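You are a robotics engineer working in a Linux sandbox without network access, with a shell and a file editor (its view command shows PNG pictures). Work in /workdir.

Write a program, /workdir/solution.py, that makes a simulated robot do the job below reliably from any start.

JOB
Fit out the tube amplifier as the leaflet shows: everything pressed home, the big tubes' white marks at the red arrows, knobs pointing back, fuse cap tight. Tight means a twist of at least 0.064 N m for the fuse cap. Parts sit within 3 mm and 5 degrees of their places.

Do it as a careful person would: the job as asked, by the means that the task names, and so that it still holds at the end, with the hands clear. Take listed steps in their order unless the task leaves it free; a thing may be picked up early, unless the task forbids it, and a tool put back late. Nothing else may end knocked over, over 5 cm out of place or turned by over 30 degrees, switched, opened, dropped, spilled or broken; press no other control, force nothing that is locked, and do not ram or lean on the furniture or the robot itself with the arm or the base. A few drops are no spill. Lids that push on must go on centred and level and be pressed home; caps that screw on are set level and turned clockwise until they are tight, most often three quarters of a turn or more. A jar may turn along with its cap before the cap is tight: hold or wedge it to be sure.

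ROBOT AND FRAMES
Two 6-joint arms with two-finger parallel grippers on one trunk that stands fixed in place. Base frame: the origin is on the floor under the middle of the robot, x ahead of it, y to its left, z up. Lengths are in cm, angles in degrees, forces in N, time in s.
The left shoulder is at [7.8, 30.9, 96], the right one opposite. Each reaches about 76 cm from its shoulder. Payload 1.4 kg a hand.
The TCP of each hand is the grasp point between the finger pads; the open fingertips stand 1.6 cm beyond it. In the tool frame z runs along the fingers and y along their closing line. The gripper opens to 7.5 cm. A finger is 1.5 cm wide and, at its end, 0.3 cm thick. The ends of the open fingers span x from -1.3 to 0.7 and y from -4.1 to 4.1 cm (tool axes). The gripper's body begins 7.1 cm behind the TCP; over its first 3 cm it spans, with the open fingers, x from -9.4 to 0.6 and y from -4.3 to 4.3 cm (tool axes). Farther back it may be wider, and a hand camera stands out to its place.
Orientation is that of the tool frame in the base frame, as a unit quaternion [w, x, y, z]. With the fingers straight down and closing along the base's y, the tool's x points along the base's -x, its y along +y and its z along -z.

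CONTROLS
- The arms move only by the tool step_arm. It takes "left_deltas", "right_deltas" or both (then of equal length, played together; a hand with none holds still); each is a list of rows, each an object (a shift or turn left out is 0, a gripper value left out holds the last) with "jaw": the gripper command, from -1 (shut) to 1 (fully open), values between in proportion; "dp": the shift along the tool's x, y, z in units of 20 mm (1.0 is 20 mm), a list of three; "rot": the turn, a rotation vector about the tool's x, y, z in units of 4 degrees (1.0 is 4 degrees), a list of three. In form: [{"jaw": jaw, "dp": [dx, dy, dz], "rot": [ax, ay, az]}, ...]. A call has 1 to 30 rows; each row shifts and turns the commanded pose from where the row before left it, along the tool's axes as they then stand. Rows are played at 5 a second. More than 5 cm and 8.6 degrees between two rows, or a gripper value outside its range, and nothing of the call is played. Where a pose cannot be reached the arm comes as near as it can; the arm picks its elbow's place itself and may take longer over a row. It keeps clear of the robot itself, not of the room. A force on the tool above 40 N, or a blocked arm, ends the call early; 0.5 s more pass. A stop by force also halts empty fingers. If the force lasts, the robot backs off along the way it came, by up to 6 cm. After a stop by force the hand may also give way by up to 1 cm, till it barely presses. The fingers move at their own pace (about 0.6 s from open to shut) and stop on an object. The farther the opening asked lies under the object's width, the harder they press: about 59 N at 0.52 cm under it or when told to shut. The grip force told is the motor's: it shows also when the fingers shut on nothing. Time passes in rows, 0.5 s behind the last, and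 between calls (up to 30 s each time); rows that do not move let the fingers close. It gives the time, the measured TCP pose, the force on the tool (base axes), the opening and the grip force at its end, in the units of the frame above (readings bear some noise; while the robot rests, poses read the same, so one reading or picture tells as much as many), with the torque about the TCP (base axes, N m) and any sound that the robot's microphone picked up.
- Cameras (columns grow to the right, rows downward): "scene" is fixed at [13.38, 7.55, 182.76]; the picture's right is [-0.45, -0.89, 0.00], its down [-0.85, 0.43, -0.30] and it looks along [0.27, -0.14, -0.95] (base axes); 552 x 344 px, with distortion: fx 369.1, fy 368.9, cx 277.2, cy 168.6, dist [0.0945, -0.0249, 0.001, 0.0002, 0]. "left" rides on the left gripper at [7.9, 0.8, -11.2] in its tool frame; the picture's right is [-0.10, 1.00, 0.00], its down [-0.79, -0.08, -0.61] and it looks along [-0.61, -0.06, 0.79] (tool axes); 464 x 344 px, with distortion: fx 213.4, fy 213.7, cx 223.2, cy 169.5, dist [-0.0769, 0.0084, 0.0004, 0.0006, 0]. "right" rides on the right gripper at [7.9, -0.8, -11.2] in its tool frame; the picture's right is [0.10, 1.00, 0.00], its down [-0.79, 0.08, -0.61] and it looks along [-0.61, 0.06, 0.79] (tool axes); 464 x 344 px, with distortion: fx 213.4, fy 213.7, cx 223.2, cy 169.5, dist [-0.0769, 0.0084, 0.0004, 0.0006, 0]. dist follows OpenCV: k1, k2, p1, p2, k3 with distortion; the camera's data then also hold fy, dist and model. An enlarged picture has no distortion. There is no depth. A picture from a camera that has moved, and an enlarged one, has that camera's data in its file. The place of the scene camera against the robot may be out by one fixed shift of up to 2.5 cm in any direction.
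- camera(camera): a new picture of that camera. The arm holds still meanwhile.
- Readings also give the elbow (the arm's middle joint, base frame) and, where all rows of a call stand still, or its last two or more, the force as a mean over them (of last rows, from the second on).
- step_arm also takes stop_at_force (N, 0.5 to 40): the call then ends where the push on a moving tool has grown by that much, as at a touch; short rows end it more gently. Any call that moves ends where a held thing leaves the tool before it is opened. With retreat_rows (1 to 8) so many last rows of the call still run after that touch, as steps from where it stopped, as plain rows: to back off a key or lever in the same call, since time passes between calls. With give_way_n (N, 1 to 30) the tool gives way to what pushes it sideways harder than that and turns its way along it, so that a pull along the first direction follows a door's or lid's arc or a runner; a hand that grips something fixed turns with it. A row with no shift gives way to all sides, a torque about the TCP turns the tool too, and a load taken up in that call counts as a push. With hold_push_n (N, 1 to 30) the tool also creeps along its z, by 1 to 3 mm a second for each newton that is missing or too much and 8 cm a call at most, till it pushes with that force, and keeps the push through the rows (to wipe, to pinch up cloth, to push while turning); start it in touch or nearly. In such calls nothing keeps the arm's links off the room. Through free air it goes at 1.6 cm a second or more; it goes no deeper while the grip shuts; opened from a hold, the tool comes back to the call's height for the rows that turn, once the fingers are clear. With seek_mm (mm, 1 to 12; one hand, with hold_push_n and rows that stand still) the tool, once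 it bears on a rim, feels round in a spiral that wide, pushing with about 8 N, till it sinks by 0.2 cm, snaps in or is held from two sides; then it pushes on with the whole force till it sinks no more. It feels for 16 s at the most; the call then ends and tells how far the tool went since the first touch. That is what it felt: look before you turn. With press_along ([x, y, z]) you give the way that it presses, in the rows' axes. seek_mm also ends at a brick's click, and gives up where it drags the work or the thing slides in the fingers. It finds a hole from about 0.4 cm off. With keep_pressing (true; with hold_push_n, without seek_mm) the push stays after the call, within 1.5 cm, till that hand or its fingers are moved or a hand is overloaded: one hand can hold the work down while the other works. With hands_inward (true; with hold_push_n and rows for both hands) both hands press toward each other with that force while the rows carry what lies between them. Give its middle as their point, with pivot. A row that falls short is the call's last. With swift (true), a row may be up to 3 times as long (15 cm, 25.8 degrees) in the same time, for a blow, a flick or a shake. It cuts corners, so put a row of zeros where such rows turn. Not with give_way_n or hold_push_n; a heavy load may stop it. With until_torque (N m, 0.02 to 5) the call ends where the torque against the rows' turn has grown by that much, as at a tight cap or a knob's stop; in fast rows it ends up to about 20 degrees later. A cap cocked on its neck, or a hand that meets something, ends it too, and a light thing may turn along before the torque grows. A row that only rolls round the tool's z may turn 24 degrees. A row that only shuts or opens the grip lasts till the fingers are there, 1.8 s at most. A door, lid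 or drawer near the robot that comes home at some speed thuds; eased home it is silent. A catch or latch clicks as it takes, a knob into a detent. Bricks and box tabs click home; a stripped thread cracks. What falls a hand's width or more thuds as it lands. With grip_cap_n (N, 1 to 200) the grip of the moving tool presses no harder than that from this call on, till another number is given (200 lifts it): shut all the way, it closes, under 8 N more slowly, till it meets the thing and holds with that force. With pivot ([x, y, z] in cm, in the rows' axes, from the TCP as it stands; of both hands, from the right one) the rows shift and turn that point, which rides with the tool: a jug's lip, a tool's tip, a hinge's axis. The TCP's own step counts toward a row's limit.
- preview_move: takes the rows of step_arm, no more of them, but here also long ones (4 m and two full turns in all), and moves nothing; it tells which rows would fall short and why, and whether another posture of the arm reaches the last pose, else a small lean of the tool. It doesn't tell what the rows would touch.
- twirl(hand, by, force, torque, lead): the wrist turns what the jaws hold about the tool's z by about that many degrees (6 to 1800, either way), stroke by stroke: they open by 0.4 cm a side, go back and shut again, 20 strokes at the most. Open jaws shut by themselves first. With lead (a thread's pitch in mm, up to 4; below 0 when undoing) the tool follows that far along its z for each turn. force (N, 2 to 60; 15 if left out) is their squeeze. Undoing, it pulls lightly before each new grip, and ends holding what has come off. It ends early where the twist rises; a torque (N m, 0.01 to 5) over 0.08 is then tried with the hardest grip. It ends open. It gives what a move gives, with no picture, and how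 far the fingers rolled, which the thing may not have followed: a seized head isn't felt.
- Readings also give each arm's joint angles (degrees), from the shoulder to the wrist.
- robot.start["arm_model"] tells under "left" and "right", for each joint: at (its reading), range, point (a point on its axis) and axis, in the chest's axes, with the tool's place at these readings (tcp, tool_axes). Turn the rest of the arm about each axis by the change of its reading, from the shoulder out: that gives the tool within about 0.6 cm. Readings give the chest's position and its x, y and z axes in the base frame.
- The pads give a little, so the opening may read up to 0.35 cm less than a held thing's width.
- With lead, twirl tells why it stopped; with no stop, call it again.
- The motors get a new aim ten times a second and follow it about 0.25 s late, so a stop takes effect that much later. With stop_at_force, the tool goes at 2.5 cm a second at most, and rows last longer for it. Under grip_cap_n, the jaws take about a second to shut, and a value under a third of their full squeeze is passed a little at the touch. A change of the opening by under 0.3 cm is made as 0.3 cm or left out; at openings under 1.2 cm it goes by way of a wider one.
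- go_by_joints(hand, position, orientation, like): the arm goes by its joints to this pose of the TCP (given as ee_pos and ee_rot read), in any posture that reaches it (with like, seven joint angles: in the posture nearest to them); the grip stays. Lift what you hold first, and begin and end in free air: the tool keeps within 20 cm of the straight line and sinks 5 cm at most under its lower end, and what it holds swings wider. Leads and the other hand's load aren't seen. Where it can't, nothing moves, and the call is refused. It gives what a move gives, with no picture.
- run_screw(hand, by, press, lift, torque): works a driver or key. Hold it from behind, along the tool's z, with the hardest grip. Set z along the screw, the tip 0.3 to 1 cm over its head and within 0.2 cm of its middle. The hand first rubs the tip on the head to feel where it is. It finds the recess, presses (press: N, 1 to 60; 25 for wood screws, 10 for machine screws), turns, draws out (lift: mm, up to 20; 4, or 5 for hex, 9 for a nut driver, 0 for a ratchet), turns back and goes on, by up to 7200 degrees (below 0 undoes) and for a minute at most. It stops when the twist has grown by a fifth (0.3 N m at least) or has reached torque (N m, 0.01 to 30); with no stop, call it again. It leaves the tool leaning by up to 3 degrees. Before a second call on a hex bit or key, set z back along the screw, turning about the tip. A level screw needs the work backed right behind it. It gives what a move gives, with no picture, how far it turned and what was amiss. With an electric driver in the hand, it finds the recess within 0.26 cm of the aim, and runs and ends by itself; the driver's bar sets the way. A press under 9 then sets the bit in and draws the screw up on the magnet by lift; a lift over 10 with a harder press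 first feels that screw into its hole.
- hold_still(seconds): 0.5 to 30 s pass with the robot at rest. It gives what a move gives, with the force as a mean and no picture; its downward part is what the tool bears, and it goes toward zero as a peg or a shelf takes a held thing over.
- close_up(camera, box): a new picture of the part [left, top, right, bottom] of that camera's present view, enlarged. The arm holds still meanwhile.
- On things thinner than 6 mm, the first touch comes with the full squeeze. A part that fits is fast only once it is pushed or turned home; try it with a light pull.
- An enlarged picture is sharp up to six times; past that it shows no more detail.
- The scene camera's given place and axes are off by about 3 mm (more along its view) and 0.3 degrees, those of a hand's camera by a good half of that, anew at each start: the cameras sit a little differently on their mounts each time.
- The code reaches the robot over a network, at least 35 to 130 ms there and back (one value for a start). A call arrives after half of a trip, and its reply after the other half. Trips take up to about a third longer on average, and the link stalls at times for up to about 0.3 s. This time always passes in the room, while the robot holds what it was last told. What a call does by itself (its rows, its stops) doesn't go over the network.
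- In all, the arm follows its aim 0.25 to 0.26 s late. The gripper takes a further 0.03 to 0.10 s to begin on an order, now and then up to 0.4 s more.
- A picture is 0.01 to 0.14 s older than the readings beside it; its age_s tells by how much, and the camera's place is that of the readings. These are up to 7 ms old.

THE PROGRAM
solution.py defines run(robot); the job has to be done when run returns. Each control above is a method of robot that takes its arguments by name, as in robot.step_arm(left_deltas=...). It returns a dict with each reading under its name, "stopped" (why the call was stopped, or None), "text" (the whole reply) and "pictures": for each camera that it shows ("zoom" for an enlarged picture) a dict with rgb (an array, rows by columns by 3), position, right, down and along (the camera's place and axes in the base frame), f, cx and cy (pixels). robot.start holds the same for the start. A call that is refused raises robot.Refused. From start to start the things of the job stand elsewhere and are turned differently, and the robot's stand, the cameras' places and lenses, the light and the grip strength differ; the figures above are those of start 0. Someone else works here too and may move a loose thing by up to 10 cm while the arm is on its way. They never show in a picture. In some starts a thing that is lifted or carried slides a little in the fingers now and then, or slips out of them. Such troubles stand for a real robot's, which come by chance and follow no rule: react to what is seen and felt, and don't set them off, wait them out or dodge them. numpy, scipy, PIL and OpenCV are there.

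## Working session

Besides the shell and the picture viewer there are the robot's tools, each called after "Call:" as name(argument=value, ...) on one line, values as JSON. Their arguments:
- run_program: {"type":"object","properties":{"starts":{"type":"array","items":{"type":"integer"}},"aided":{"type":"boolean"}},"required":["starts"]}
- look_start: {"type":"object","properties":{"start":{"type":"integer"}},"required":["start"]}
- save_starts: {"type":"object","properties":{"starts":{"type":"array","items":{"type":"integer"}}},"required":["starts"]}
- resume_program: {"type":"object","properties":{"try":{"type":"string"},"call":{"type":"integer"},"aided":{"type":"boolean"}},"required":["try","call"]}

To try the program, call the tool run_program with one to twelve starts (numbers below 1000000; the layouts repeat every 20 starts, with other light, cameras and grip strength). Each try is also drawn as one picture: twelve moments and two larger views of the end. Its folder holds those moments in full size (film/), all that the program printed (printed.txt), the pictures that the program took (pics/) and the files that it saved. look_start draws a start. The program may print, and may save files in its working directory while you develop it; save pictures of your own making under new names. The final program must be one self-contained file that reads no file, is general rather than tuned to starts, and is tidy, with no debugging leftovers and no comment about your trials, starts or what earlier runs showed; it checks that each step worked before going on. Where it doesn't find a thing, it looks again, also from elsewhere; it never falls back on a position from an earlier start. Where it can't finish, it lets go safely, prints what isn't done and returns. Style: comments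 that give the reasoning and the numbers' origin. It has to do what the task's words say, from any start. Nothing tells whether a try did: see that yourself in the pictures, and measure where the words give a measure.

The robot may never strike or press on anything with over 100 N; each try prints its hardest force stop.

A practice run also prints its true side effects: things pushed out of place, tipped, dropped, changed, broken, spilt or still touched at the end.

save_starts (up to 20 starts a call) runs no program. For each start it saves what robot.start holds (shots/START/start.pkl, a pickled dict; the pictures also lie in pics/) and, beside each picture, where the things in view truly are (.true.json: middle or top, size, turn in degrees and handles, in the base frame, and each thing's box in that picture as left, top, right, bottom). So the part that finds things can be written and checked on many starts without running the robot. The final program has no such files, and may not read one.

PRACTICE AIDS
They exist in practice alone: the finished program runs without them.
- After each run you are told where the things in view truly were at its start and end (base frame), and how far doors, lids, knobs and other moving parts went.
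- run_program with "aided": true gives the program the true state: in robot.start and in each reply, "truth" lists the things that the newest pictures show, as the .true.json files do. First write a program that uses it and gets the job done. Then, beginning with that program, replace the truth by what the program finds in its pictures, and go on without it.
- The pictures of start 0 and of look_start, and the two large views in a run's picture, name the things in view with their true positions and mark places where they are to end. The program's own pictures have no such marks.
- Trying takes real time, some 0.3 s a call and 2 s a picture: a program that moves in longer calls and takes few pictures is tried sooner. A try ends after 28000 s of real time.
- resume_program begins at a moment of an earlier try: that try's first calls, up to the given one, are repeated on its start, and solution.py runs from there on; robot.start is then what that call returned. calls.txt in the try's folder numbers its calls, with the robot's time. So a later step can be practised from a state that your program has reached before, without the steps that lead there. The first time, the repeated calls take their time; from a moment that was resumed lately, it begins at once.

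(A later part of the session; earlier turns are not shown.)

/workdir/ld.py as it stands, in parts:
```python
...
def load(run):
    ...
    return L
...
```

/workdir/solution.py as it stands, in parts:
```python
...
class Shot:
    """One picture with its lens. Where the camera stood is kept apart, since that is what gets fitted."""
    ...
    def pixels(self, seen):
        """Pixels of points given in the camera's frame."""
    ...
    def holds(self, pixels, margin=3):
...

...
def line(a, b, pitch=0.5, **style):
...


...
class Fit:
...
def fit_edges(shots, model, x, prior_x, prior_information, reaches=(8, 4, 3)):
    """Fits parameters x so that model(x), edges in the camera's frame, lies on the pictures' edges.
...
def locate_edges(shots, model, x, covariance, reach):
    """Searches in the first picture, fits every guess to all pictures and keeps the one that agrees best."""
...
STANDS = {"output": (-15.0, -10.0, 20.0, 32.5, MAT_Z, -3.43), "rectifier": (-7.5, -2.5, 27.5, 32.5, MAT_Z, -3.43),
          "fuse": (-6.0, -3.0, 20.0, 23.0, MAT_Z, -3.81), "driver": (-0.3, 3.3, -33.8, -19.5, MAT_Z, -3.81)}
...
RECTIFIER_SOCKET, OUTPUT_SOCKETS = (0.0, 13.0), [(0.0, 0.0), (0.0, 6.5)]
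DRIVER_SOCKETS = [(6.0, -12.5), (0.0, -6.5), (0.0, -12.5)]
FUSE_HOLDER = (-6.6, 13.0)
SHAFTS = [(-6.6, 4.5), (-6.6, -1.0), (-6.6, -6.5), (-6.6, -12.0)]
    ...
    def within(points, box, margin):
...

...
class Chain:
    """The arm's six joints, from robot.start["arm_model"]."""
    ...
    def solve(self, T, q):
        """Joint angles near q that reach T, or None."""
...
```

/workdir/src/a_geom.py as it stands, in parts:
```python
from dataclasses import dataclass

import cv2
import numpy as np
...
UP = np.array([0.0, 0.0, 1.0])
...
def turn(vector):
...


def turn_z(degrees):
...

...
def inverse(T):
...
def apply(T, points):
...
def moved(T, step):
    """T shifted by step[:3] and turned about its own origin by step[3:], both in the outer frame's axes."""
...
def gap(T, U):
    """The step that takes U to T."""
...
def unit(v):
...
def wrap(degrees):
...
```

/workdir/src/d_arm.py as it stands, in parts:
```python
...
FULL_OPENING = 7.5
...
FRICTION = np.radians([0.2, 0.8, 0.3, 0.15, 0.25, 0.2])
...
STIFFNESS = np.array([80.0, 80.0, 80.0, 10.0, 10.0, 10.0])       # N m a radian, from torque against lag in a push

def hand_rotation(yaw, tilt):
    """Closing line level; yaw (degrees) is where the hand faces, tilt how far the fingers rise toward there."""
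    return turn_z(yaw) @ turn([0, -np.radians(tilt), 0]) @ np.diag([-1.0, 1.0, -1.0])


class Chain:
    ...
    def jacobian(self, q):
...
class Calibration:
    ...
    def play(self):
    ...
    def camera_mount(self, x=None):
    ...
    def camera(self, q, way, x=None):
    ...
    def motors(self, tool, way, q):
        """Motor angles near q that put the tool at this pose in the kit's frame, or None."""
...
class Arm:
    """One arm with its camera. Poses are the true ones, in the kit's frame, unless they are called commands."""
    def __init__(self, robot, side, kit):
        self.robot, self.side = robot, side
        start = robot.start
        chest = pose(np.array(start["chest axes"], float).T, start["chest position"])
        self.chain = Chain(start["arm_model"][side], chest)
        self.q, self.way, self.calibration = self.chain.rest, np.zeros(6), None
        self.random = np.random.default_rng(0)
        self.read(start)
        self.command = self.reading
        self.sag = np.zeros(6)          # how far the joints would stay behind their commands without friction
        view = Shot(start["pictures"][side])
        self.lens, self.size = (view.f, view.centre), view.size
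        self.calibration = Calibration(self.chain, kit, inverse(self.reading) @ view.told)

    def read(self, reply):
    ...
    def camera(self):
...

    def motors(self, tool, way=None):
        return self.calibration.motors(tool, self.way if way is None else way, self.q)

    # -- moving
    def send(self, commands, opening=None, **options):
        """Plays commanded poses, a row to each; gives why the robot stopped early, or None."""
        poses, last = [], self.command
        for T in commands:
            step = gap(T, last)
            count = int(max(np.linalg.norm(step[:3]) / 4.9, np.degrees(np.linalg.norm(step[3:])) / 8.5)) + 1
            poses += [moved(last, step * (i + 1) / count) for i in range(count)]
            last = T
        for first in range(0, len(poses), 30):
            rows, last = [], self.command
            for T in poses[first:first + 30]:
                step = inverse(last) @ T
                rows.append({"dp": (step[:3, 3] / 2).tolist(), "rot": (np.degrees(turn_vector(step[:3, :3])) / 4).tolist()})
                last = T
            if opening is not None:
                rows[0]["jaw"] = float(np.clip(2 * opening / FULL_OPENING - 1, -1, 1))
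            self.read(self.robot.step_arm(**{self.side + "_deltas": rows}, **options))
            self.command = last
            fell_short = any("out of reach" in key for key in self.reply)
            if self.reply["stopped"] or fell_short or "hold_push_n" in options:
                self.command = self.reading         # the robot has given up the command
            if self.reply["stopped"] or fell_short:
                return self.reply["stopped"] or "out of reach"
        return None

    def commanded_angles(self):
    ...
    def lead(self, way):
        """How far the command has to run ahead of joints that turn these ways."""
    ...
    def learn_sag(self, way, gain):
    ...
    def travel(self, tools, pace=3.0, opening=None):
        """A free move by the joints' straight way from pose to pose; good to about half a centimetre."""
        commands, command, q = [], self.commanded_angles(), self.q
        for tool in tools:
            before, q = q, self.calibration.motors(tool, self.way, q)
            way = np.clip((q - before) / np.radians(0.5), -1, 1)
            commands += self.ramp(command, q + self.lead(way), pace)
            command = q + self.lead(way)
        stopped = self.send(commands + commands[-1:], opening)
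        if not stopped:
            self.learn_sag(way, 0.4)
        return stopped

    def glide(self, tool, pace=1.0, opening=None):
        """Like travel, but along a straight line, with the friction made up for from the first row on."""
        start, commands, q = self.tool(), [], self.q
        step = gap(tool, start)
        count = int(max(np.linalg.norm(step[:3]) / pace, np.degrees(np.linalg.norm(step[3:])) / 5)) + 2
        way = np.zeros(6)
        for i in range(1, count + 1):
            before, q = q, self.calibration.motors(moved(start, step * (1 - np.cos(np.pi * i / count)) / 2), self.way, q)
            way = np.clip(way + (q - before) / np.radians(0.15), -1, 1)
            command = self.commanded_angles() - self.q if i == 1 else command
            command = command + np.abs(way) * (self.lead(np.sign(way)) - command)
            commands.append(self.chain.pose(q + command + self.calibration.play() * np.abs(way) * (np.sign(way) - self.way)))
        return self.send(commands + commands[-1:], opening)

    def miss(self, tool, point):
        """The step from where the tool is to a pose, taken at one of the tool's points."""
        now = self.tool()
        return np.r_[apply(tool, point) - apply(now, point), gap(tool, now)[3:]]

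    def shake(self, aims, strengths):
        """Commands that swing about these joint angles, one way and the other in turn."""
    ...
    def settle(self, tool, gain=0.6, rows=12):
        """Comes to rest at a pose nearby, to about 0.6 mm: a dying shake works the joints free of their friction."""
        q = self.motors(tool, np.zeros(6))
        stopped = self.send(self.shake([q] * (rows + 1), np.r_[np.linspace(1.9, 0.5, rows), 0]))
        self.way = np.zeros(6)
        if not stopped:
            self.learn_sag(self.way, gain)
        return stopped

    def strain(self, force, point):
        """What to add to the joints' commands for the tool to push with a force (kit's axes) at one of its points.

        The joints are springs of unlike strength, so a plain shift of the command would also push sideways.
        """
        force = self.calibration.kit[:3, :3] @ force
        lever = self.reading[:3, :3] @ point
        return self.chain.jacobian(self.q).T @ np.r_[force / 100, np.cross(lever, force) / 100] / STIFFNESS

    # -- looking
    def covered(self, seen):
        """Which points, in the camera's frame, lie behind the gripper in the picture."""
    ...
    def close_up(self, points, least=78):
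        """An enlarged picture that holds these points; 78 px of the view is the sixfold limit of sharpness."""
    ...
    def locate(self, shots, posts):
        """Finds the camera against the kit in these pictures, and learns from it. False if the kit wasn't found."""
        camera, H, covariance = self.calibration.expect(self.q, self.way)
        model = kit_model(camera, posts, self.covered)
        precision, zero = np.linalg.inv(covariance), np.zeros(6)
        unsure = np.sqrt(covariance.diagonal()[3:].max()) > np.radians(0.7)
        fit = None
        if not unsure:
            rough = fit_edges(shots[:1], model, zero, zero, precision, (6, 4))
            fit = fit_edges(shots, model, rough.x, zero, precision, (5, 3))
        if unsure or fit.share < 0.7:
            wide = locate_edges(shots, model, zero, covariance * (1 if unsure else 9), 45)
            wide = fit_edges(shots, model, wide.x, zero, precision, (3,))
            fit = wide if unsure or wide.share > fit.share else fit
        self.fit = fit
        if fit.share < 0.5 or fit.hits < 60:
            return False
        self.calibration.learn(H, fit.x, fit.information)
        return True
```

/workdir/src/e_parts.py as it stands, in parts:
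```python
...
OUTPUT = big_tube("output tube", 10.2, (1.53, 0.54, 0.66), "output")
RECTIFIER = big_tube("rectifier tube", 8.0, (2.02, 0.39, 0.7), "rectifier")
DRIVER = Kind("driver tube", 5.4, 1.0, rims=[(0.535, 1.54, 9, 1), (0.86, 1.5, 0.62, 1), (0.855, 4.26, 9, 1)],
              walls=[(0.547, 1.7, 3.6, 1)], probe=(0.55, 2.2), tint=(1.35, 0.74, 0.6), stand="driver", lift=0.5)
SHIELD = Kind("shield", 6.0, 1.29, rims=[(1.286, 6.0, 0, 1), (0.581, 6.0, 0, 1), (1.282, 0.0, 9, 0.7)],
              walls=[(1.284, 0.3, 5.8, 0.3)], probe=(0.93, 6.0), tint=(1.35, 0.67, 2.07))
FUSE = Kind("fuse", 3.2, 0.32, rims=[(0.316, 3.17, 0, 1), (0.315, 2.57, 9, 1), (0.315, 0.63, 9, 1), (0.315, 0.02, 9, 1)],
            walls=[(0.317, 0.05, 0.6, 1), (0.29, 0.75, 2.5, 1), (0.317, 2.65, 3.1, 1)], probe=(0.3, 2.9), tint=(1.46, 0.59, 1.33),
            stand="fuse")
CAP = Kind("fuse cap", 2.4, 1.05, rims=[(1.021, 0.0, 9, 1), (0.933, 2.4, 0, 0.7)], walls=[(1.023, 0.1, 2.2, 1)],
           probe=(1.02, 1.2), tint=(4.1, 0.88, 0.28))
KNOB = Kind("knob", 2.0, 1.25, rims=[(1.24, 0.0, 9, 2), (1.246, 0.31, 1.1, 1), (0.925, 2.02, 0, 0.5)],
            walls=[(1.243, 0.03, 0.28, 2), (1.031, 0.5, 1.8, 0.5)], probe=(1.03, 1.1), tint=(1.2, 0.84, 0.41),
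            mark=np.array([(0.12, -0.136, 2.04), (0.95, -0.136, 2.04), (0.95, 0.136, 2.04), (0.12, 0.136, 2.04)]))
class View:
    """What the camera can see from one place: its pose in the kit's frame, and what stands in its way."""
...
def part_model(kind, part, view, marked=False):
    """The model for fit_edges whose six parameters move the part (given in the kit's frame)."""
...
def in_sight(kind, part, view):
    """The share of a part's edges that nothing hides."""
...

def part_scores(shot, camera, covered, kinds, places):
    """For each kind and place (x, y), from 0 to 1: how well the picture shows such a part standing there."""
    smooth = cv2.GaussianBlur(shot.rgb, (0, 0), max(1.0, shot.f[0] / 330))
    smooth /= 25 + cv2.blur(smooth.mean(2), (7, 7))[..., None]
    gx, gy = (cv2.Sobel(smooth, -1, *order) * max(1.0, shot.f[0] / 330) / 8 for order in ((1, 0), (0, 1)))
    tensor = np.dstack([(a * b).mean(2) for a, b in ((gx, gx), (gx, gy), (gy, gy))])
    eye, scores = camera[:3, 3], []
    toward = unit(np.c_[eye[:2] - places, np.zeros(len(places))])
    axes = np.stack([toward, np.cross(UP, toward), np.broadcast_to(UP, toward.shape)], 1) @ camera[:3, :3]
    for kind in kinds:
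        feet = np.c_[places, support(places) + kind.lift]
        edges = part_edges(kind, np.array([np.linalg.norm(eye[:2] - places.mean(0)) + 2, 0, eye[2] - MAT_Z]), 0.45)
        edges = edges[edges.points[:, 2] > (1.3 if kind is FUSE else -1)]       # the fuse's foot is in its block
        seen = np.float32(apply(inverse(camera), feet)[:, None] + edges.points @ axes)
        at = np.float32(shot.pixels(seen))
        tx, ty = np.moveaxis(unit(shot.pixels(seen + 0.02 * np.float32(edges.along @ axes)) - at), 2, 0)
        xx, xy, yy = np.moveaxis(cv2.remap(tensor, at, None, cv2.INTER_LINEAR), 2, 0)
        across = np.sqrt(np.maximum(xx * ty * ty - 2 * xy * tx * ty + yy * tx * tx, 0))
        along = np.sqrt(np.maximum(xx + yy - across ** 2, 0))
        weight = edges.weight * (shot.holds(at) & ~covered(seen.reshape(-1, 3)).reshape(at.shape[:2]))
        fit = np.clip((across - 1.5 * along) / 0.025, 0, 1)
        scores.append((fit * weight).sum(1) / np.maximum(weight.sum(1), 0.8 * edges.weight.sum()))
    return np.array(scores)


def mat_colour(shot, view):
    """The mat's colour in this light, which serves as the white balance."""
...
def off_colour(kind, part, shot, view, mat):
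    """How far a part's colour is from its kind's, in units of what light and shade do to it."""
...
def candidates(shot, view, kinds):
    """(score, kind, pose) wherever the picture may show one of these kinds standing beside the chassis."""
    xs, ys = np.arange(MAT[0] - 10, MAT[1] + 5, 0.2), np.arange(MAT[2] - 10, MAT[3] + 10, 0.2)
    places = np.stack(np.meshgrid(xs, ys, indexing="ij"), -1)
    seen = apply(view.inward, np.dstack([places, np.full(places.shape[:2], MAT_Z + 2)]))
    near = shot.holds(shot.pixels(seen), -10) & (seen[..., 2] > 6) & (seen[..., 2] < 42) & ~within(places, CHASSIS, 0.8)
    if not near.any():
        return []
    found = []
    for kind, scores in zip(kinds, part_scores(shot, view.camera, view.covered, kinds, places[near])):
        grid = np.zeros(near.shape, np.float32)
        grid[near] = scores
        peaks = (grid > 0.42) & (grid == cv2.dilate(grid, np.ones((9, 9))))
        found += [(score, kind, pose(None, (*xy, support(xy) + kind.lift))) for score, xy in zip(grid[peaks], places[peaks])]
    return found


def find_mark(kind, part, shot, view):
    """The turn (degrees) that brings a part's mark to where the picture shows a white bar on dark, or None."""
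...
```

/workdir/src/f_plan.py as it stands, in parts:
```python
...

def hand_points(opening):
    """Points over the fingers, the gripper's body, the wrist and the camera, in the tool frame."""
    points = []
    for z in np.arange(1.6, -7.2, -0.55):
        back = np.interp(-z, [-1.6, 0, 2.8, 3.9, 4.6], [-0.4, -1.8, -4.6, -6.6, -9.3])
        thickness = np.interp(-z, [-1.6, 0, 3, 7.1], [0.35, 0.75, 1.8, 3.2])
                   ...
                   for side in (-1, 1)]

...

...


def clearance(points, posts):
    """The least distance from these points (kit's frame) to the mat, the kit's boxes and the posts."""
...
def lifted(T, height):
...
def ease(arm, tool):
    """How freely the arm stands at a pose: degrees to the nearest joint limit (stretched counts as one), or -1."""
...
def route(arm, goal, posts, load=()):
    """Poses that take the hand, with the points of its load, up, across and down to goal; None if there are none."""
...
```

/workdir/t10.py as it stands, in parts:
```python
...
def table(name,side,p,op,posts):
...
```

```bash
cd /workdir && python3 - <<'E'
s=open('src/d_arm.py').read()
s=s.replace('''def hand_rotation(yaw, tilt):''','''class Trouble(Exception):
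    """A step didn't go as meant; the job looks again and carries on from what it then finds."""


def hand_rotation(yaw, tilt):''')
s=s.replace('''        self.random = np.random.default_rng(0)
        self.read(start)''','''        self.random = np.random.default_rng(0)
        self.sounds = ""                # what the microphone has picked up since this was last cleared
        self.holding = 0.0              # the width of what is between the fingers
        self.read(start)''')
s=s.replace('''    def motors(self, tool, way=None):
        return self.calibration.motors(tool, self.way if way is None else way, self.q)
''','''    def motors(self, tool, way=None, near=None):
        q = self.calibration.motors(tool, self.way if way is None else way, self.q if near is None else near)
        if q is None:
            raise Trouble("a pose is out of reach")
        return q
''')
s=s.replace('''            self.command = last
            fell_short''','''            self.command = last
            self.sounds += str(self.reply.get("heard", ""))
            fell_short''')
s=s.replace('''            if self.reply["stopped"] or fell_short:
                return self.reply["stopped"] or "out of reach"
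        return None
''','''            if self.opening < self.holding / 2:
                self.holding = 0.0
                raise Trouble("the part has slipped out of the fingers")
            if self.reply["stopped"] or fell_short:
                return self.reply["stopped"] or "out of reach"
        return None

    def move(self, commands, opening=None):
        """Plays commands through free air, where any stop means trouble."""
        stopped = self.send(commands, opening)
        if stopped:
            raise Trouble(f"a move was stopped ({stopped})")
''')
s=s.replace("before, q = q, self.calibration.motors(tool, self.way, q)","before, q = q, self.motors(tool, near=q)")
s=s.replace('''        stopped = self.send(commands + commands[-1:], opening)
        if not stopped:
            self.learn_sag(way, 0.4)
        return stopped
''','''        self.move(commands + commands[-1:], opening)
        self.learn_sag(way, 0.4)
''')
a=s.index('    def glide('); b=s.index('    def miss(')
s=s[:a]+'''    def line(self, tool, pace=1.0, degrees=5.0):
        """Commands along a straight line, with the friction made up for from the first row on."""
        start, commands, q = self.tool(), [], self.q
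        step = gap(tool, start)
        count = int(max(np.linalg.norm(step[:3]) / pace, np.degrees(np.linalg.norm(step[3:])) / degrees)) + 2
        way, ahead = np.zeros(6), self.commanded_angles() - self.q
        for i in range(1, count + 1):
            before, q = q, self.motors(moved(start, step * (1 - np.cos(np.pi * i / count)) / 2), near=q)
            way = np.clip(way + (q - before) / np.radians(0.15), -1, 1)
            ahead = ahead + np.abs(way) * (self.lead(np.sign(way)) - ahead)
            commands.append(self.chain.pose(q + ahead + self.calibration.play() * np.abs(way) * (np.sign(way) - self.way)))
        return commands + commands[-1:]

    def glide(self, tool, pace=1.0):
        self.move(self.line(tool, pace))

    def rise(self, height, pace=0.7):
        self.glide(pose(None, height * UP) @ self.tool(), pace)

    def grip(self, opening, **options):
        self.holding = 0.0
        self.send([self.command] * 2, opening, **options)

'''+s[b:]
s=s.replace('''        stopped = self.send(self.shake([q] * (rows + 1), np.r_[np.linspace(1.9, 0.5, rows), 0]))
        self.way = np.zeros(6)
        if not stopped:
            self.learn_sag(self.way, gain)
        return stopped
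''','''        self.move(self.shake([q] * (rows + 1), np.r_[np.linspace(1.9, 0.5, rows), 0]))
        self.way = np.zeros(6)
        self.learn_sag(self.way, gain)

    def land(self, tool, point, drop=0.2, beyond=0.5):
        """Sets one of the tool's points down where it is at this pose, to about 1 mm.

        The arm settles just above; then the shoulder alone lowers it, while friction holds the other joints.
        """
        J = self.chain.jacobian(self.q)[:, 1]
        sweep = self.calibration.kit[:3, :3].T @ (J[:3] + np.cross(J[3:], self.reading[:3, :3] @ point))
        q = self.motors(pose(None, drop * sweep / sweep[2]) @ tool, np.zeros(6))
        down = -np.eye(6)[1] * np.sign(sweep[2]) * (FRICTION[1] + (drop + beyond) / abs(sweep[2]))
        self.move(self.shake([q] * 13 + [q + down * t for t in (0.5, 0.75, 1)], np.r_[np.linspace(1.9, 0.5, 12), np.zeros(4)]))
        self.way = np.eye(6)[1] * np.sign(down)
''')
s=s.replace('''        return self.chain.jacobian(self.q).T @ np.r_[force / 100, np.cross(lever, force) / 100] / STIFFNESS
''','''        bend = self.chain.jacobian(self.q).T @ np.r_[force / 100, np.cross(lever, force) / 100] / STIFFNESS
        return np.clip(bend, -0.15, 0.15)       # the robot calls the arm blocked at 0.17

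    def aim(self, angles, rows=3):
        """Takes the command to these joint angles evenly."""
        start = self.commanded_angles()
        return self.send([self.chain.pose(start + (angles - start) * min(i / rows, 1)) for i in range(1, rows + 2)])

    def relax(self):
        """Takes the load off: the command comes back to where the joints stand."""
        self.aim(self.q + self.sag, 4)
''')
s=s.replace('''        self.fit = fit
''','')
open('src/d_arm.py','w').write(s)

s=open('src/e_parts.py').read()
s=s.replace("def part_scores(shot, camera, covered, kinds, places):","def part_scores(shot, view, kinds, places):")
s=s.replace("    eye, scores = camera[:3, 3], []\n","    eye, scores = view.eye, []\n")
s=s.replace("np.broadcast_to(UP, toward.shape)], 1) @ camera[:3, :3]","np.broadcast_to(UP, toward.shape)], 1) @ view.camera[:3, :3]")
s=s.replace("np.float32(apply(inverse(camera), feet)","np.float32(apply(view.inward, feet)").replace("& ~covered(seen.reshape(-1, 3))","& ~view.covered(seen.reshape(-1, 3))")
s=s.replace("part_scores(shot, view.camera, view.covered, kinds, places[near])","part_scores(shot, view, kinds, places[near])")
open('src/e_parts.py','w').write(s)
E
cat > src/g_job.py <<'E'


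# ------------------------------------------------------------------ knowing where the parts are

def spreads(across, up, lean, twist):
    """A pose's covariance from its spreads: cm sideways and upward, degrees of lean and of turn."""
    return np.diag(np.r_[across, across, up, np.radians([lean, lean, twist])] ** 2)


class Part:
    """One part, with its pose in the kit's frame and that pose's covariance."""

    def __init__(self, kind, T):
        self.kind, self.pose = kind, T
        self.covariance = spreads(0.3, 0.06, 0.5, 6)
        self.marked = False         # whether the pose's x is known to point to the mark
        self.place = None           # the socket, holder or shaft that it has been put on

    def post(self):
        x, y, z = self.pose[:3, 3]
        return x, y, self.kind.radius, z, z + self.kind.length

    def yaw(self):
        return np.degrees(np.arctan2(self.pose[1, 0], self.pose[0, 0]))


def hull(kind, T, low=0.0, high=None, margin=0.0):
    """Points round a part's outside, from one height to another."""
    high = kind.length if high is None else high
    angle = np.arange(8) * np.pi / 4
    ring = (kind.radius + margin) * np.stack([np.cos(angle), np.sin(angle), 0 * angle], 1)
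    return apply(T, np.vstack([ring + z * UP for z in np.linspace(low - margin, high + margin, int(high - low) + 2)]))


def measure(kind, guess, shots, view, search, marks=True):
    """Looks for a part round a guess, as widely as the covariance search says.

    Gives its pose, that pose's covariance and whether the mark was read; or None if it isn't there.
    """
    zero = np.zeros(6)
    fit = locate_edges(shots, part_model(kind, guess, view), zero, search, 45)
    if fit.share < 0.55 or fit.hits < 18:
        return None
    found, sight = moved(guess, fit.x), unit(guess[:3, 3] - view.eye)
    # Glare bends a knob's bar by some degrees in views flatter than 30 degrees.
    readable = marks and kind.mark is not None and (kind is not KNOB or sight[2] < -0.5)
    degrees = find_mark(kind, found, shots[-1], view) if readable else None
    if degrees is not None:
        found = found @ pose(turn_z(degrees))
        fit = fit_edges(shots, part_model(kind, found, view, True), zero, zero, np.linalg.inv(search), (6, 3))
        found = moved(found, fit.x)
    # The parts are not quite round, which misleads the distance that their size gives by a millimetre.
    covariance = np.linalg.inv(fit.information) + spreads(0.025, 0.025, 0.6, 0.6)
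    covariance[:3, :3] += 0.12 ** 2 * np.outer(sight, sight)
    return found, covariance, degrees is not None


def blend(T, covariance, found, noise):
    """A pose and its covariance after a measurement, and how many spreads that lay from what was expected."""
    step, precision = gap(found, T), np.linalg.inv(covariance + noise)
    gain = covariance @ precision
    return moved(T, gain @ step), covariance - gain @ covariance, np.sqrt(step @ precision @ step)


class Hold:
    """A part in a hand, with its pose in the tool frame."""

    def __init__(self, arm, part):
        self.arm, self.part, self.origin = arm, part, part.pose
        self.inside = self.expected = inverse(arm.tool()) @ part.pose
        # Closing shifts the part along the closing line and stands it parallel to the pads.
        self.covariance = np.diag(np.r_[0.05, 0.25, 0.05, np.radians([1.5, 1.0, 1.5])] ** 2)

    def pose(self):
        return self.arm.tool() @ self.inside

    def foot(self):
        return self.pose()[:3, 3]

    def tool(self, xy, z, yaw):
        """The tool's pose that stands the part upright with its foot here."""
        return pose(turn_z(yaw), (*xy, z)) @ inverse(self.inside)

    def update(self, found, noise):
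        """Views from the same hand share their errors, so only the newest is blended with what the grasp told."""
        tool = self.arm.tool()
        inward = np.kron(np.eye(2), tool[:3, :3].T)
        found, noise = inverse(tool) @ found, inward @ noise @ inward.T
        self.inside, _, surprise = blend(self.expected, self.covariance, found, noise)
        if surprise > 4.5:      # it has slid
            self.expected, self.covariance, _ = blend(self.expected, 100 * self.covariance, found, noise)
            self.inside = self.expected


# ------------------------------------------------------------------ the job

@dataclass
class Fitting:
    """How one kind is held and put in; heights were found by touch, in the kit's frame."""
    grip: float             # the TCP's height over the foot
    back: float             # how far the TCP stays short of the axis, where only the fingertips reach the part
    width: float            # what the gripper reads on it
    rim: float              # the foot's height where it meets its place
    home: float             # and where it is home
    yaw: float = None       # where its mark has to point


FITTINGS = {OUTPUT: Fitting(4.56, 0.0, 3.13, 1.55, 0.12, 180.0), RECTIFIER: Fitting(4.56, 0.0, 3.13, 1.55, 0.12, 180.0),
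            DRIVER: Fitting(3.56, 0.0, 1.94, 0.9, 0.22), SHIELD: Fitting(4.26, 0.0, 2.44, 5.3, 0.03),
            FUSE: Fitting(3.61, 0.4, 0.48, 2.22, 0.03), CAP: Fitting(2.76, 0.3, 1.96, 2.22, 1.3),
            KNOB: Fitting(2.11, 0.3, 2.0, 1.43, 0.2, 0.0)}
# The leaflet's steps. Within each, the places farthest from the working hand come first.
STEPS = ([(OUTPUT, xy) for xy in OUTPUT_SOCKETS] + [(RECTIFIER, RECTIFIER_SOCKET)] + [(DRIVER, xy) for xy in DRIVER_SOCKETS]
         + [(SHIELD, xy) for xy in DRIVER_SOCKETS] + [(FUSE, FUSE_HOLDER), (CAP, FUSE_HOLDER)] + [(KNOB, xy) for xy in SHAFTS])
# Where the left hand looks over its end of the mat from: place, yaw, tilt. The right hand mirrors these.
LOOKOUTS = [((-13, 20, 15), 0, 10), ((-13, 27, 11), 0, 5), ((-10, 16, 11), 50, 5), ((-9, 33, 11), -55, 5)]
MIDDLE, CORNERS = [116, 40, 348, 212], [[0, 0, 232, 172], [232, 0, 464, 172]]       # twofold enlargements clear of the gripper


def grasp(part, yaw, tilt):
    fitting = FITTINGS[part.kind]
    return pose(hand_rotation(yaw, tilt), part.pose[:3, 3] + fitting.grip * UP - fitting.back * turn_z(yaw)[:, 0])


def hover_height(kind):
    """How far over the grasp the fingertips are clear of the part's top."""
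    return max(4.0, kind.length - FITTINGS[kind].grip + 2.4)


class Job:
    def __init__(self, robot):
        self.robot, self.parts, self.hold = robot, [], None
        self.kit = self.find_kit()
        self.arms = [Arm(robot, side, self.kit) for side in ("left", "right")]
        self.working = None

    def find_kit(self):
        picture = self.robot.start["pictures"]["scene"]
        for _ in range(3):
            kit, share = find_kit(Shot(picture))
            if share > 0.4:
                return kit
            picture = self.robot.camera(camera="scene")["pictures"]["scene"]
        raise Trouble("the amplifier isn't to be seen")

    def posts(self, but=None):
        held = self.hold and self.hold.part
        return [part.post() for part in self.parts if part is not but and part is not held]

    def loose(self, kind):
        return [part for part in self.parts if part.kind is kind and part.place is None]

    def missing(self):
        kinds = [kind for kind, _ in STEPS]
        return [kind for kind in FITTINGS if sum(part.kind is kind for part in self.parts) < kinds.count(kind)]

    # -- getting about

    def go(self, arm, tool, opening=None):
        if self.working not in (None, arm):
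            self.park(self.working)
        self.working = arm
        way = route(arm, tool, self.posts(), hull(self.hold.part.kind, self.hold.inside) if self.hold else ())
        if way is None:
            raise Trouble("there is no free way")
        arm.travel(way, opening=opening)

    def park(self, arm):
        """Takes a hand back in front of its shoulder, well over the table."""
        side = 1 if arm.side == "left" else -1
        self.go(arm, inverse(self.kit) @ pose(hand_rotation(0, 0), (27, 42 * side, 99)))
        self.working = None

    # -- looking

    def look(self, arm):
        """Checks the arm's calibration against the kit; gives the pictures, or None if the kit wasn't made out."""
        shots = [arm.picture(), arm.picture(MIDDLE)]
        posts = self.posts()
        if self.hold:
            x, y, z = self.hold.foot()
            posts.append((x, y, self.hold.part.kind.radius, z, z + self.hold.part.kind.length))
        return shots if arm.locate(shots, posts) else None

    def close_ups(self, arm, kind, T):
        """The whole part, and for a long one its lower end too, where the mark and the sharpest edges are."""
        heights = (kind.length, 3.6) if kind.length > 7 else (kind.length,)
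        return [arm.close_up(hull(kind, T, 0, height, 0.35)) for height in heights]

    def inspect(self, arm, part, wide=0.3):
        """Measures a standing part anew; False if it isn't where it was."""
        view = View(arm.camera(), self.posts(part), arm.covered)
        result = measure(part.kind, part.pose, self.close_ups(arm, part.kind, part.pose), view, spreads(wide, 0.15, 1.0, 8))
        if result is None:
            return False
        found, noise, marked = result
        if marked and not part.marked:
            part.pose, part.marked = part.pose @ pose(turn_z(Part(part.kind, found).yaw() - part.yaw())), True
        T, covariance, surprise = blend(part.pose, part.covariance + spreads(0.03, 0.02, 0.1, 0.1), found, noise)
        if surprise > 4.5:      # it has been nudged or turned
            T, covariance, _ = blend(part.pose, spreads(1.0, 0.08, 0.7, 40 if marked else 1), found, noise)
        part.pose, part.covariance = T, covariance
        return True

    def search(self, arm, shots):
        """Finds parts that aren't known yet, in the view from where the arm stands."""
        view = View(arm.camera(), self.posts(), arm.covered)
        mat, ranked = mat_colour(shots[0], view), []
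        precision = np.linalg.inv(spreads(0.15, 0.1, 0.7, 4))
        for shot in shots[1:] + [arm.picture(box) for box in CORNERS]:
            for score, kind, T in candidates(shot, view, self.missing()):
                # Tubes and fuse can hardly stand anywhere but in their stands.
                score += 0.0 if kind.stand is None else 0.25 if within(T[:2, 3], STANDS[kind.stand], -0.5) else -0.25
                score -= 0.1 * off_colour(kind, T, shot, view, mat)
                if score > 0.35 and in_sight(kind, T, view) > 0.55:
                    fit = fit_edges([shot], part_model(kind, T, view), np.zeros(6), np.zeros(6), precision, (5, 3))
                    if fit.hits >= 18:
                        ranked.append((score + fit.share, Part(kind, pose(None, T[:3, 3] + fit.x[:3] * [1, 1, 0]))))
        # True parts reach 1.4 to 1.9; look-alikes stay under 1.3 unless they lie on a true part.
        for merit, part in sorted(ranked, key=lambda entry: -entry[0]):
            apart = all(np.linalg.norm((part.pose - other.pose)[:2, 3]) > part.kind.radius + other.kind.radius for other in self.parts)
            if (merit > 1.38 and part.kind in self.missing() and apart
                    and in_sight(part.kind, part.pose, View(view.camera, self.posts(), arm.covered)) > 0.5 and self.inspect(arm, part)):
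                self.parts.append(part)

    def survey_from(self, arm, lookout):
        (x, y, z), yaw, tilt = lookout
        side = 1 if arm.side == "left" else -1
        self.go(arm, pose(hand_rotation(yaw * side, tilt), (x, y * side, z)), FULL_OPENING)
        shots = self.look(arm)
        if shots is None:
            return
        for part in [part for part in self.parts if part.place is None]:
            view = View(arm.camera(), self.posts(part), arm.covered)
            in_picture = shots[0].holds(shots[0].pixels(apply(view.inward, hull(part.kind, part.pose)))).all()
            near = np.linalg.norm(part.pose[:3, 3] - view.eye) < 38
            if in_picture and near and in_sight(part.kind, part.pose, view) > 0.65 and not self.inspect(arm, part):
                self.parts.remove(part)
        if self.missing():
            self.search(arm, shots)

    def survey(self):
        """Looks over both ends of the mat, from more sides while a part is missing."""
        arms = self.arms[::-1] if self.working in (None, self.arms[1]) else self.arms
        for lookouts in (LOOKOUTS[:2], LOOKOUTS[2:]):
            for arm in arms:
                for lookout in lookouts:
                    self.survey_from(arm, lookout)
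                if not self.missing():
                    return
            arms = arms[::-1]

    def watch(self):
        """Checks the arm's calibration and how the part lies in the fingers."""
        hold = self.hold
        self.look(hold.arm)
        kind, guess = hold.part.kind, hold.pose()
        view = View(hold.arm.camera(), self.posts())
        result = measure(kind, guess, self.close_ups(hold.arm, kind, guess), view, spreads(0.3, 0.3, 3, 6), kind is not KNOB)
        if result:
            hold.update(*result[:2])

    # -- planning

    def stance(self, arm, tool, up, opening, posts):
        """How good a pose is for the hand to come down to from up cm above: room round it and ease of the joints."""
        x, y = (self.kit @ tool)[:2, 3] - arm.chain.points[0, :2]
        facing = (self.kit @ tool)[:2, 2]
        if facing @ unit(np.array([x, y])) < -0.3 * np.linalg.norm(facing):
            return -np.inf
        room = clearance(apply(tool, hand_points(opening)), posts)
        if room < 0.35:
            return -np.inf
        degrees = ease(arm, tool)
        degrees = min(degrees, ease(arm, lifted(tool, up))) if degrees > 14 else degrees
        return min(room, 1.3) + min(degrees, 50) / 100 if degrees > 14 else -np.inf

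    def plans(self, arm, part, place):
        """(merit, yaw, tilt, the part's yaw at its place) for the ways to take a part there with this arm."""
        kind, fitting = part.kind, FITTINGS[part.kind]
        posts, up = self.posts(part), hover_height(kind)
        inside = [post for post in posts if np.hypot(post[0] - place[0], post[1] - place[1]) > 0.5]
        for tilt in (30, 35, 40, 45):
            for yaw in range(-180, 180, 10):
                tool = grasp(part, yaw, tilt)
                taking = self.stance(arm, tool, up, fitting.width + 1.3, posts)
                if taking == -np.inf:
                    continue
                sight = in_sight(kind, part.pose, View(lifted(tool, up) @ arm.calibration.camera_mount(), posts))
                for end in [part.yaw()] if fitting.yaw is None else [fitting.yaw]:
                    there = pose(turn_z(end), (*place, fitting.home)) @ inverse(pose(turn_z(part.yaw()), part.pose[:3, 3])) @ tool
                    putting = self.stance(arm, there, fitting.rim + 2 - fitting.home, fitting.width + 0.7, inside)
                    if putting > -np.inf:
                        yield min(taking, putting) + 0.2 * max(taking, putting) + min(sight, 0.75) - abs(tilt - 35) / 200, yaw, tilt, end

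    def choose(self, kind, place):
        """The part, arm and way of holding that suit a place best."""
        options = []
        for part in self.loose(kind):
            if part.marked or kind.mark is None:
                arm = min(self.arms, key=lambda arm: np.linalg.norm((self.kit @ part.pose)[:3, 3] - arm.chain.points[0]))
                options += [(merit, part, arm, *way) for merit, *way in self.plans(arm, part, place)]
        if not options:
            raise Trouble(f"no way to take a {kind.name} to its place")
        return max(options, key=lambda option: option[0])[1:]

    # -- handling

    def take(self, arm, part, yaw, tilt):
        """Closes the fingers on a standing part."""
        fitting = FITTINGS[part.kind]
        self.go(arm, lifted(grasp(part, yaw, tilt), hover_height(part.kind)), fitting.width + 1.3)
        self.look(arm)
        if not self.inspect(arm, part):
            self.parts.remove(part)
            raise Trouble(f"the {part.kind.name} isn't where it was")
        arm.glide(grasp(part, yaw, tilt))
        arm.settle(grasp(part, yaw, tilt), rows=8)
        self.look(arm)
        self.inspect(arm, part)
        if np.linalg.norm(gap(grasp(part, yaw, tilt), arm.tool())[:3]) > 0.1:
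            arm.settle(grasp(part, yaw, tilt), rows=10)
        arm.grip(0)
        if abs(arm.opening - fitting.width) > 0.25:
            arm.grip(fitting.width + 1.3)
            arm.rise(hover_height(part.kind))
            raise Trouble(f"the fingers didn't close on the {part.kind.name}")
        arm.holding = arm.opening
        self.hold = Hold(arm, part)

    def enter(self, place, yaw):
        """Sets the held part into its place: lands it, and where it stays on the rim, tries where the hole is likeliest."""
        hold, place = self.hold, np.array(place)
        arm, fitting = hold.arm, FITTINGS[hold.part.kind]
        self.go(arm, hold.tool(place, fitting.rim + 2, yaw))
        self.watch()
        grid = np.stack(np.meshgrid(*[np.linspace(-0.6, 0.6, 41)] * 2, indexing="ij"), -1)
        sight = unit(place - arm.camera()[:2, 3])
        distance = np.hypot(grid @ sight / 0.1, grid @ [-sight[1], sight[0]] / 0.06)
        belief, bias = (1 + distance ** 2 / 4) ** -2.5, np.zeros(2)
        for _ in range(14):
            aim = grid.reshape(-1, 2)[cv2.GaussianBlur(belief, (0, 0), 2.5).argmax()] - bias
            arm.glide(hold.tool(place + aim, fitting.rim + 0.6, yaw), 0.5)
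            arm.settle(hold.tool(place + aim, fitting.rim + 0.6, yaw))
            self.watch()
            arm.land(hold.tool(place + aim, fitting.rim, yaw), hold.inside[:3, 3])
            landed = hold.foot()[:2] - place
            if hold.foot()[2] > fitting.rim - 0.35:     # a light push lets the chamfer lead it in
                arm.aim(arm.commanded_angles() + arm.strain(-4 * UP, hold.inside[:3, 3]), 2)
            if hold.foot()[2] < fitting.rim - 0.35:
                return
            belief *= 1 - 0.85 * np.exp(-(np.linalg.norm(grid - landed, axis=2) / 0.12) ** 4)
            bias += 0.4 * (landed - aim - bias)
            arm.relax()
        raise Trouble(f"the {hold.part.kind.name} won't go in")

    def press(self, yaw):
        """Lowers the part to its seat and presses until it snaps home; the fits take 14 to 25 N."""
        hold = self.hold
        arm, fitting, foot = hold.arm, FITTINGS[hold.part.kind], hold.inside[:3, 3]
        arm.sounds = ""
        arm.send(arm.line(hold.tool(hold.foot()[:2], fitting.home, yaw), 0.5))
        rest = arm.commanded_angles()
        for force in (3,) if hold.part.kind is FUSE else (12, 19, 25):
            if "snap" in arm.sounds or arm.aim(rest + arm.strain(-force * UP, foot)):
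                break
        if hold.part.kind is not FUSE and "snap" not in arm.sounds:
            arm.send([arm.command] * 12, hold_push_n=28, press_along=(-arm.reading[2, :3]).tolist())
        snapped = "snap" in arm.sounds
        arm.relax()
        return snapped

    def release(self):
        """Opens the fingers a little and lifts them off the part."""
        hold = self.hold
        arm, part = hold.arm, hold.part
        part.pose, part.covariance, self.hold = hold.pose(), spreads(0.3, 0.3, 2, 4), None
        arm.grip(FITTINGS[part.kind].width + 0.8)
        arm.rise(hover_height(part.kind))

    def fit(self, kind, place):
        part, arm, yaw, tilt, end = self.choose(kind, place)
        self.take(arm, part, yaw, tilt)
        arm.rise(3, 0.6)
        self.enter(place, end)
        if kind is CAP:
            self.screw(end)
        else:
            self.press(end)
        self.release()
        part.place = place
        self.look(arm)
        self.inspect(arm, part)
E
python3 - <<'E'
import re
s=open('/workdir/src/f_plan.py').read()
s=s.replace('def hand_points(opening):','@lru_cache\ndef hand_points(opening):')
open('/workdir/src/f_plan.py','w').write(s)
s=open('/workdir/src/a_geom.py').read()
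open('/workdir/src/a_geom.py','w').write(s.replace('from dataclasses import dataclass\n','from dataclasses import dataclass\nfrom functools import lru_cache\n',1))
E
cat > devlog.py <<'E'

import pickle,time,traceback
np.set_printoptions(linewidth=200,suppress=True,precision=2)
KIT0=np.array([58,0,80.36])
TR=[]; G={'depth':0}
def tr(*a): TR.append('%6.1f '%G['robot'].clock+'  '*G['depth']+' '.join(str(x) for x in a))
class Log:
    def __init__(s,robot):
        s.r=robot; s.start=robot.start; s.Refused=robot.Refused; s.log=[('start',{},s.strip(robot.start))]; s.n=0; s.last=robot.start; s.clock=0.; G['robot']=s; s.pics=0
    def strip(s,r):
        o={k:v for k,v in r.items() if k!='text'}; o['pictures']={k:dict(v) for k,v in r.get('pictures',{}).items()}
        for v in o['pictures'].values(): v['png']=cv2.imencode('.png',v.pop('rgb'))[1].tobytes()
        return o
    def __getattr__(s,n):
        def f(**k):
            r=getattr(s.r,n)(**k); s.n+=1; s.last=r; s.clock=r.get('clock',s.clock); s.log.append((n,k,s.strip(r))); s.pics+=n!='step_arm'
            if r.get('stopped') or r.get('heard'): tr('!!',s.n,r.get('stopped'),r.get('heard'))
            return r
        return f
    def note(s,**k): s.log.append(('note',pickle.loads(pickle.dumps(k)),{}))
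    def save(s):
        pickle.dump(s.log,open('log.pkl','wb')); open('trace.txt','w').write('\n'.join(TR)+'\n')
def deg(g): return np.r_[g[:3],np.degrees(g[3:])]
TNAME={'output tube':'output tube','rectifier tube':'rectifier tube','driver tube':'driver tube','shield':'tube shield','fuse':'cartridge fuse','fuse cap':'fuse cap','knob':'pointer knob'}
def truth(kind,T):
    """estimate minus truth: foot xyz, yaw; true tilt"""
    L=G['robot'].last.get('truth'); c=apply(T,[0,0,kind.length/2]); best=None
    for t in L if isinstance(L,list) else []:
        d=c-(np.array(t['centre'])-KIT0)
        if t['name']==TNAME[kind.name] and (best is None or np.linalg.norm(d)<np.linalg.norm(best[0])): best=d,t
    if best is None: return ''
    d,t=best; y=wrap(np.degrees(np.arctan2(T[1,0],T[0,0]))-t['yaw']-(90 if kind is KNOB else 270))
    return 'err %s %s tilt %s'%(d,'yaw %.1f'%y if kind.mark is not None else 'tyaw %s'%t['yaw'],t['tilt'])
def ps(T): return '%s y%.1f t%.1f'%(T[:3,3],np.degrees(np.arctan2(T[1,0],T[0,0])),np.degrees(np.arccos(min(T[2,2],1))))
def hook(cls,name,after=None,before=None,nest=False):
    f=getattr(cls,name) if cls else globals()[name]
    def g(*a,**k):
        if before: before(*a,**k)
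        G['depth']+=nest
        try: r=f(*a,**k)
        except Trouble as e:
            if not hasattr(e,'seen'): e.seen=1; tr('TROUBLE',name,e)
            raise
        finally: G['depth']-=nest
        if after: after(r,*a,**k)
        return r
    setattr(cls,name,g) if cls else globals().__setitem__(name,g)
def _fe(r,*a,**k): G['fit']=r
hook(None,'fit_edges',_fe); hook(None,'locate_edges',_fe)
def _bl(r,*a): G.setdefault('surprise',[]).append(round(float(r[2]),1))
hook(None,'blend',_bl)
def _me(r,*a,**k): G['meas']=r; G['surprise']=[]
hook(None,'measure',_me)
def fs(): return 'sh %.2f/%d'%(G['fit'].share,G['fit'].hits)
def _pre(j,arm): G['pre']=arm.tool()
def _look(r,j,arm):
    G['inn']=deg(gap(arm.tool(),G['pre'])); G['robot'].note(tag='look',camera=arm.camera(),tool=arm.tool(),opening=arm.opening,side=arm.side,posts=j.posts(),clock=G['robot'].clock)
    if r is None or np.abs(G['inn'][:3]).max()>.25 or G['fit'].share<.7: tr('look',r is not None,fs(),'inn',G['inn'])
hook(Job,'look',_look,_pre)
def _ins(r,j,arm,part,*a,**k):
    G['robot'].note(tag='inspect',camera=arm.camera(),tool=arm.tool(),opening=arm.opening,side=arm.side,kind=part.kind.name,pose=part.pose,ok=r,posts=j.posts(part),clock=G['robot'].clock)
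    tr('inspect',part.kind.name,r,fs(),G['surprise'],'M' if G['meas'] and G['meas'][2] else '-',ps(part.pose),truth(part.kind,part.pose))
hook(Job,'inspect',_ins)
def _wa(r,j):
    h=j.hold; G['robot'].note(tag='watch',camera=h.arm.camera(),tool=h.arm.tool(),opening=h.arm.opening,side=h.arm.side,kind=h.part.kind.name,pose=h.pose(),posts=j.posts(),clock=G['robot'].clock)
    tr('watch',fs(),G['surprise'],'M' if G['meas'] and G['meas'][2] else '-',ps(h.pose()),truth(h.part.kind,h.pose()),'| raw',G['meas'] and deg(gap(G['meas'][0],h.pose())))
hook(Job,'watch',_wa)
hook(Job,'fit',before=lambda j,kind,place:(G.update(job=j,place=place),tr('=====',kind.name,place,'call',G['robot'].n)))
hook(Job,'choose',lambda r,*a:tr('choose',ps(r[0].pose),r[1].side,r[2:]))
hook(Job,'survey_from',before=lambda j,arm,l:tr('survey',arm.side,l))
hook(Job,'take',lambda r,j,arm,*a:tr('taken',arm.opening,'inside',j.hold.inside[:3,3]))
def _ft(tag):
    def f(r,arm,*a,**k):
        h=G.get('job') and G['job'].hold
        if h: tr(tag,h.foot()-[*G['place'],0],'F',arm.force)
    return f
hook(Arm,'land',_ft('land')); hook(Arm,'aim',_ft(' aim'))
hook(Job,'press',lambda r,*a:tr('pressed',r))
def dev(robot,body):
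    robot=Log(robot); t=time.process_time()
    try: body(robot)
    except Exception: tr(traceback.format_exc()); print(traceback.format_exc()[-400:])
    finally: tr('END calls',robot.n,'pics',robot.pics,'cpu',round(time.process_time()-t)); robot.save()
E
cat > build.sh <<'E'
#!/bin/bash
# build.sh exp.py : src + dev logger + experiment;  no argument: the final program
cd /workdir
cat src/[a-z]_*.py > solution.py
if [ -n "$1" ]; then cat devlog.py "$@" >> solution.py; fi
python3 -m py_compile solution.py
E
cat > x1.py <<'E'
def body(robot):
    job=Job(robot); job.survey()
    for kind,place in STEPS:
        if kind is CAP: continue
        job.fit(kind,place)
    job.park(job.working)
def run(robot): dev(robot,body)
E
./build.sh x1.py
```

```text
(no output)
```

```bash
cd /workdir && cat > mock.py <<'E'
"""kinematic dry run of solution.py (vision stubbed)"""
import pickle,sys,os,time,numpy as np
exec(compile(open('/workdir/solution.py').read(),'solution.py','exec'))
os.makedirs('/tmp/mock',exist_ok=True); os.chdir('/tmp/mock')
TRUE=[(OUTPUT,-12.5,22.5,130),(OUTPUT,-12.5,30,200),(RECTIFIER,-5,30,215),(FUSE,-4.5,21.5,0),(CAP,2,24,0)]+[(DRIVER,1.5,y,0) for y in(-21.5,-26.7,-31.9)]+[(SHIELD,-6,y,0) for y in(-21.1,-26.7,-32.3)]+[(KNOB,-14.3,y,a+90) for y,a in zip((-12.8,-18.6,-24.4,-30.2),(-65,-130,-25,-105))]
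M={}
def _search(j,arm,shots):
    M['job']=j
    for k,x,y,a in TRUE:
        if (y>0)==(arm.side=='left') and k in j.missing():
            p=Part(k,pose(turn_z(a),(x,y,-4.96+k.lift))); p.marked=k.mark is not None; j.parts.append(p)
Job.search=_search; Arm.locate=lambda *a:True
def measure(kind,guess,*a,**k): G['meas']=None; G['surprise']=[]; return guess,spreads(.05,.05,1,1),True
if 'G' not in globals(): G={}
class R:
    class Refused(Exception): pass
    def __init__(s):
        s.start=pickle.load(open('/workdir/shots/%s/start.pkl'%(sys.argv[1:] or [0])[0],'rb')); s.r={k:v for k,v in s.start.items() if k not in('pictures','arm_model','truth')}; s.r['stopped']=None
        chest=pose(np.array(s.start["chest axes"],float).T,s.start["chest position"]); s.ch={k:Chain(s.start['arm_model'][k],chest) for k in('left','right')}
        s.q={k:c.rest for k,c in s.ch.items()}; s.C={k:c.pose(c.rest) for k,c in s.ch.items()}
    def step_arm(s,**k):
        heard={}
        for side in s.ch:
            if side+'_deltas' not in k: continue
            assert 1<=len(k[side+'_deltas'])<=30
            for r in k[side+'_deltas']:
                assert np.linalg.norm(r['dp'])<=2.5 and np.linalg.norm(r['rot'])<=2.15
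                s.C[side]=s.C[side]@pose(turn(np.radians(r['rot'])*4),np.array(r['dp'])*2); s.r['clock']+=.2
                j=M.get('job'); C=s.C[side]
                q=s.ch[side].solve(C,s.q[side])
                if q is None: print('MOCK out of reach')
                else:
                    f=FRICTION*.9; s.q[side]=np.clip(s.q[side],q-f,q+f)
                if 'jaw' in r:
                    w=0
                    if j:
                        p=j.hold.part if j.hold else min(j.parts,key=lambda p:np.linalg.norm(p.pose[:3,3]+FITTINGS[p.kind].grip*UP-j.working.tool()[:3,3])); w=FITTINGS[p.kind].width
                    s.r[side+'_gripper_width']=max(w,(r['jaw']+1)*3.75)
            if j and j.hold and j.working:
                a=j.working; z=(a.calibration.tool(s.q[side],a.way)@j.hold.inside)[:3,3]; h=FITTINGS[j.hold.part.kind].home
                if abs(z[1])<17 and z[0]>-10 and z[2]<h-.3:
                    heard={'heard':'snap'}; s.q[side]=a.motors(j.hold.tool(z[:2],h,Part(None,j.hold.pose()).yaw()))
            T=s.ch[side].pose(s.q[side]); x,y,z,w=Rotation.from_matrix(T[:3,:3]).as_quat(); s.r[side+'_ee_rot']=[w,x,y,z]; s.r[side+'_ee_pos']=list(T[:3,3])
            a=np.zeros(7); a[s.ch[side].joints]=np.degrees(s.q[side]); s.r[side+'_joint angles']=list(a)
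            if 'hold_push_n' in k: s.C[side]=T
        s.r['clock']+=.5
        return dict(s.r,pictures={},**heard)
    def camera(s,camera): s.r['clock']+=.5; return dict(pictures={camera:dict(s.start['pictures'][camera],rgb=s.start['pictures'][camera]['rgb']*(camera=='scene'))})
    def close_up(s,camera,box): return dict(pictures={'zoom':s.camera(camera)['pictures'][camera]})
    def __getattr__(s,n): return lambda **k: dict(s.r,pictures={})
t=time.time(); run(R()); print('mock time',time.time()-t)
E
export OMP_NUM_THREADS=1; python3 mock.py && grep -E "=====|choose|TROUBLE|END|pressed|Error" /tmp/mock/trace.txt
```

```text
Traceback (most recent call last):
  File "solution.py", line 1529, in dev
  File "solution.py", line 1536, in body
  File "solution.py", line 1488, in g
  File "solution.py", line 1437, in fit
  File "solution.py", line 1488, in g
  File "solution.py", line 1359, in choose
Trouble: no way to take a driver tube to its place

mock time 27.593550205230713
  19.8 ===== output tube (0.0, 0.0) call 30
  19.8 choose [-12.5   30.    -4.78] y-160.0 t0.0 left (-10, 40, 180.0)
  59.8 pressed True
  64.0 ===== output tube (0.0, 6.5) call 64
  64.0 choose [-12.5   22.5   -4.78] y130.0 t0.0 left (-100, 40, 180.0)
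 103.2 pressed True
 107.4 ===== rectifier tube (0.0, 13.0) call 98
 107.4 choose [-5.   30.   -4.78] y-145.0 t0.0 left (-30, 45, 180.0)
 142.8 pressed True
 146.4 ===== driver tube (6.0, -12.5) call 132
 146.4 choose [  1.5  -21.5   -4.46] y0.0 t0.0 right (0, 45, np.float64(0.0))
 184.3 pressed True
 187.5 ===== driver tube (0.0, -6.5) call 162
 187.5 choose [  1.5  -26.7   -4.46] y0.0 t0.0 right (-20, 45, np.float64(0.0))
 222.7 pressed True
 225.9 ===== driver tube (0.0, -12.5) call 192
 225.9 TROUBLE choose no way to take a driver tube to its place
  File "solution.py", line 1359, in choose
 225.9 END calls 192 pics 115 cpu 27
```

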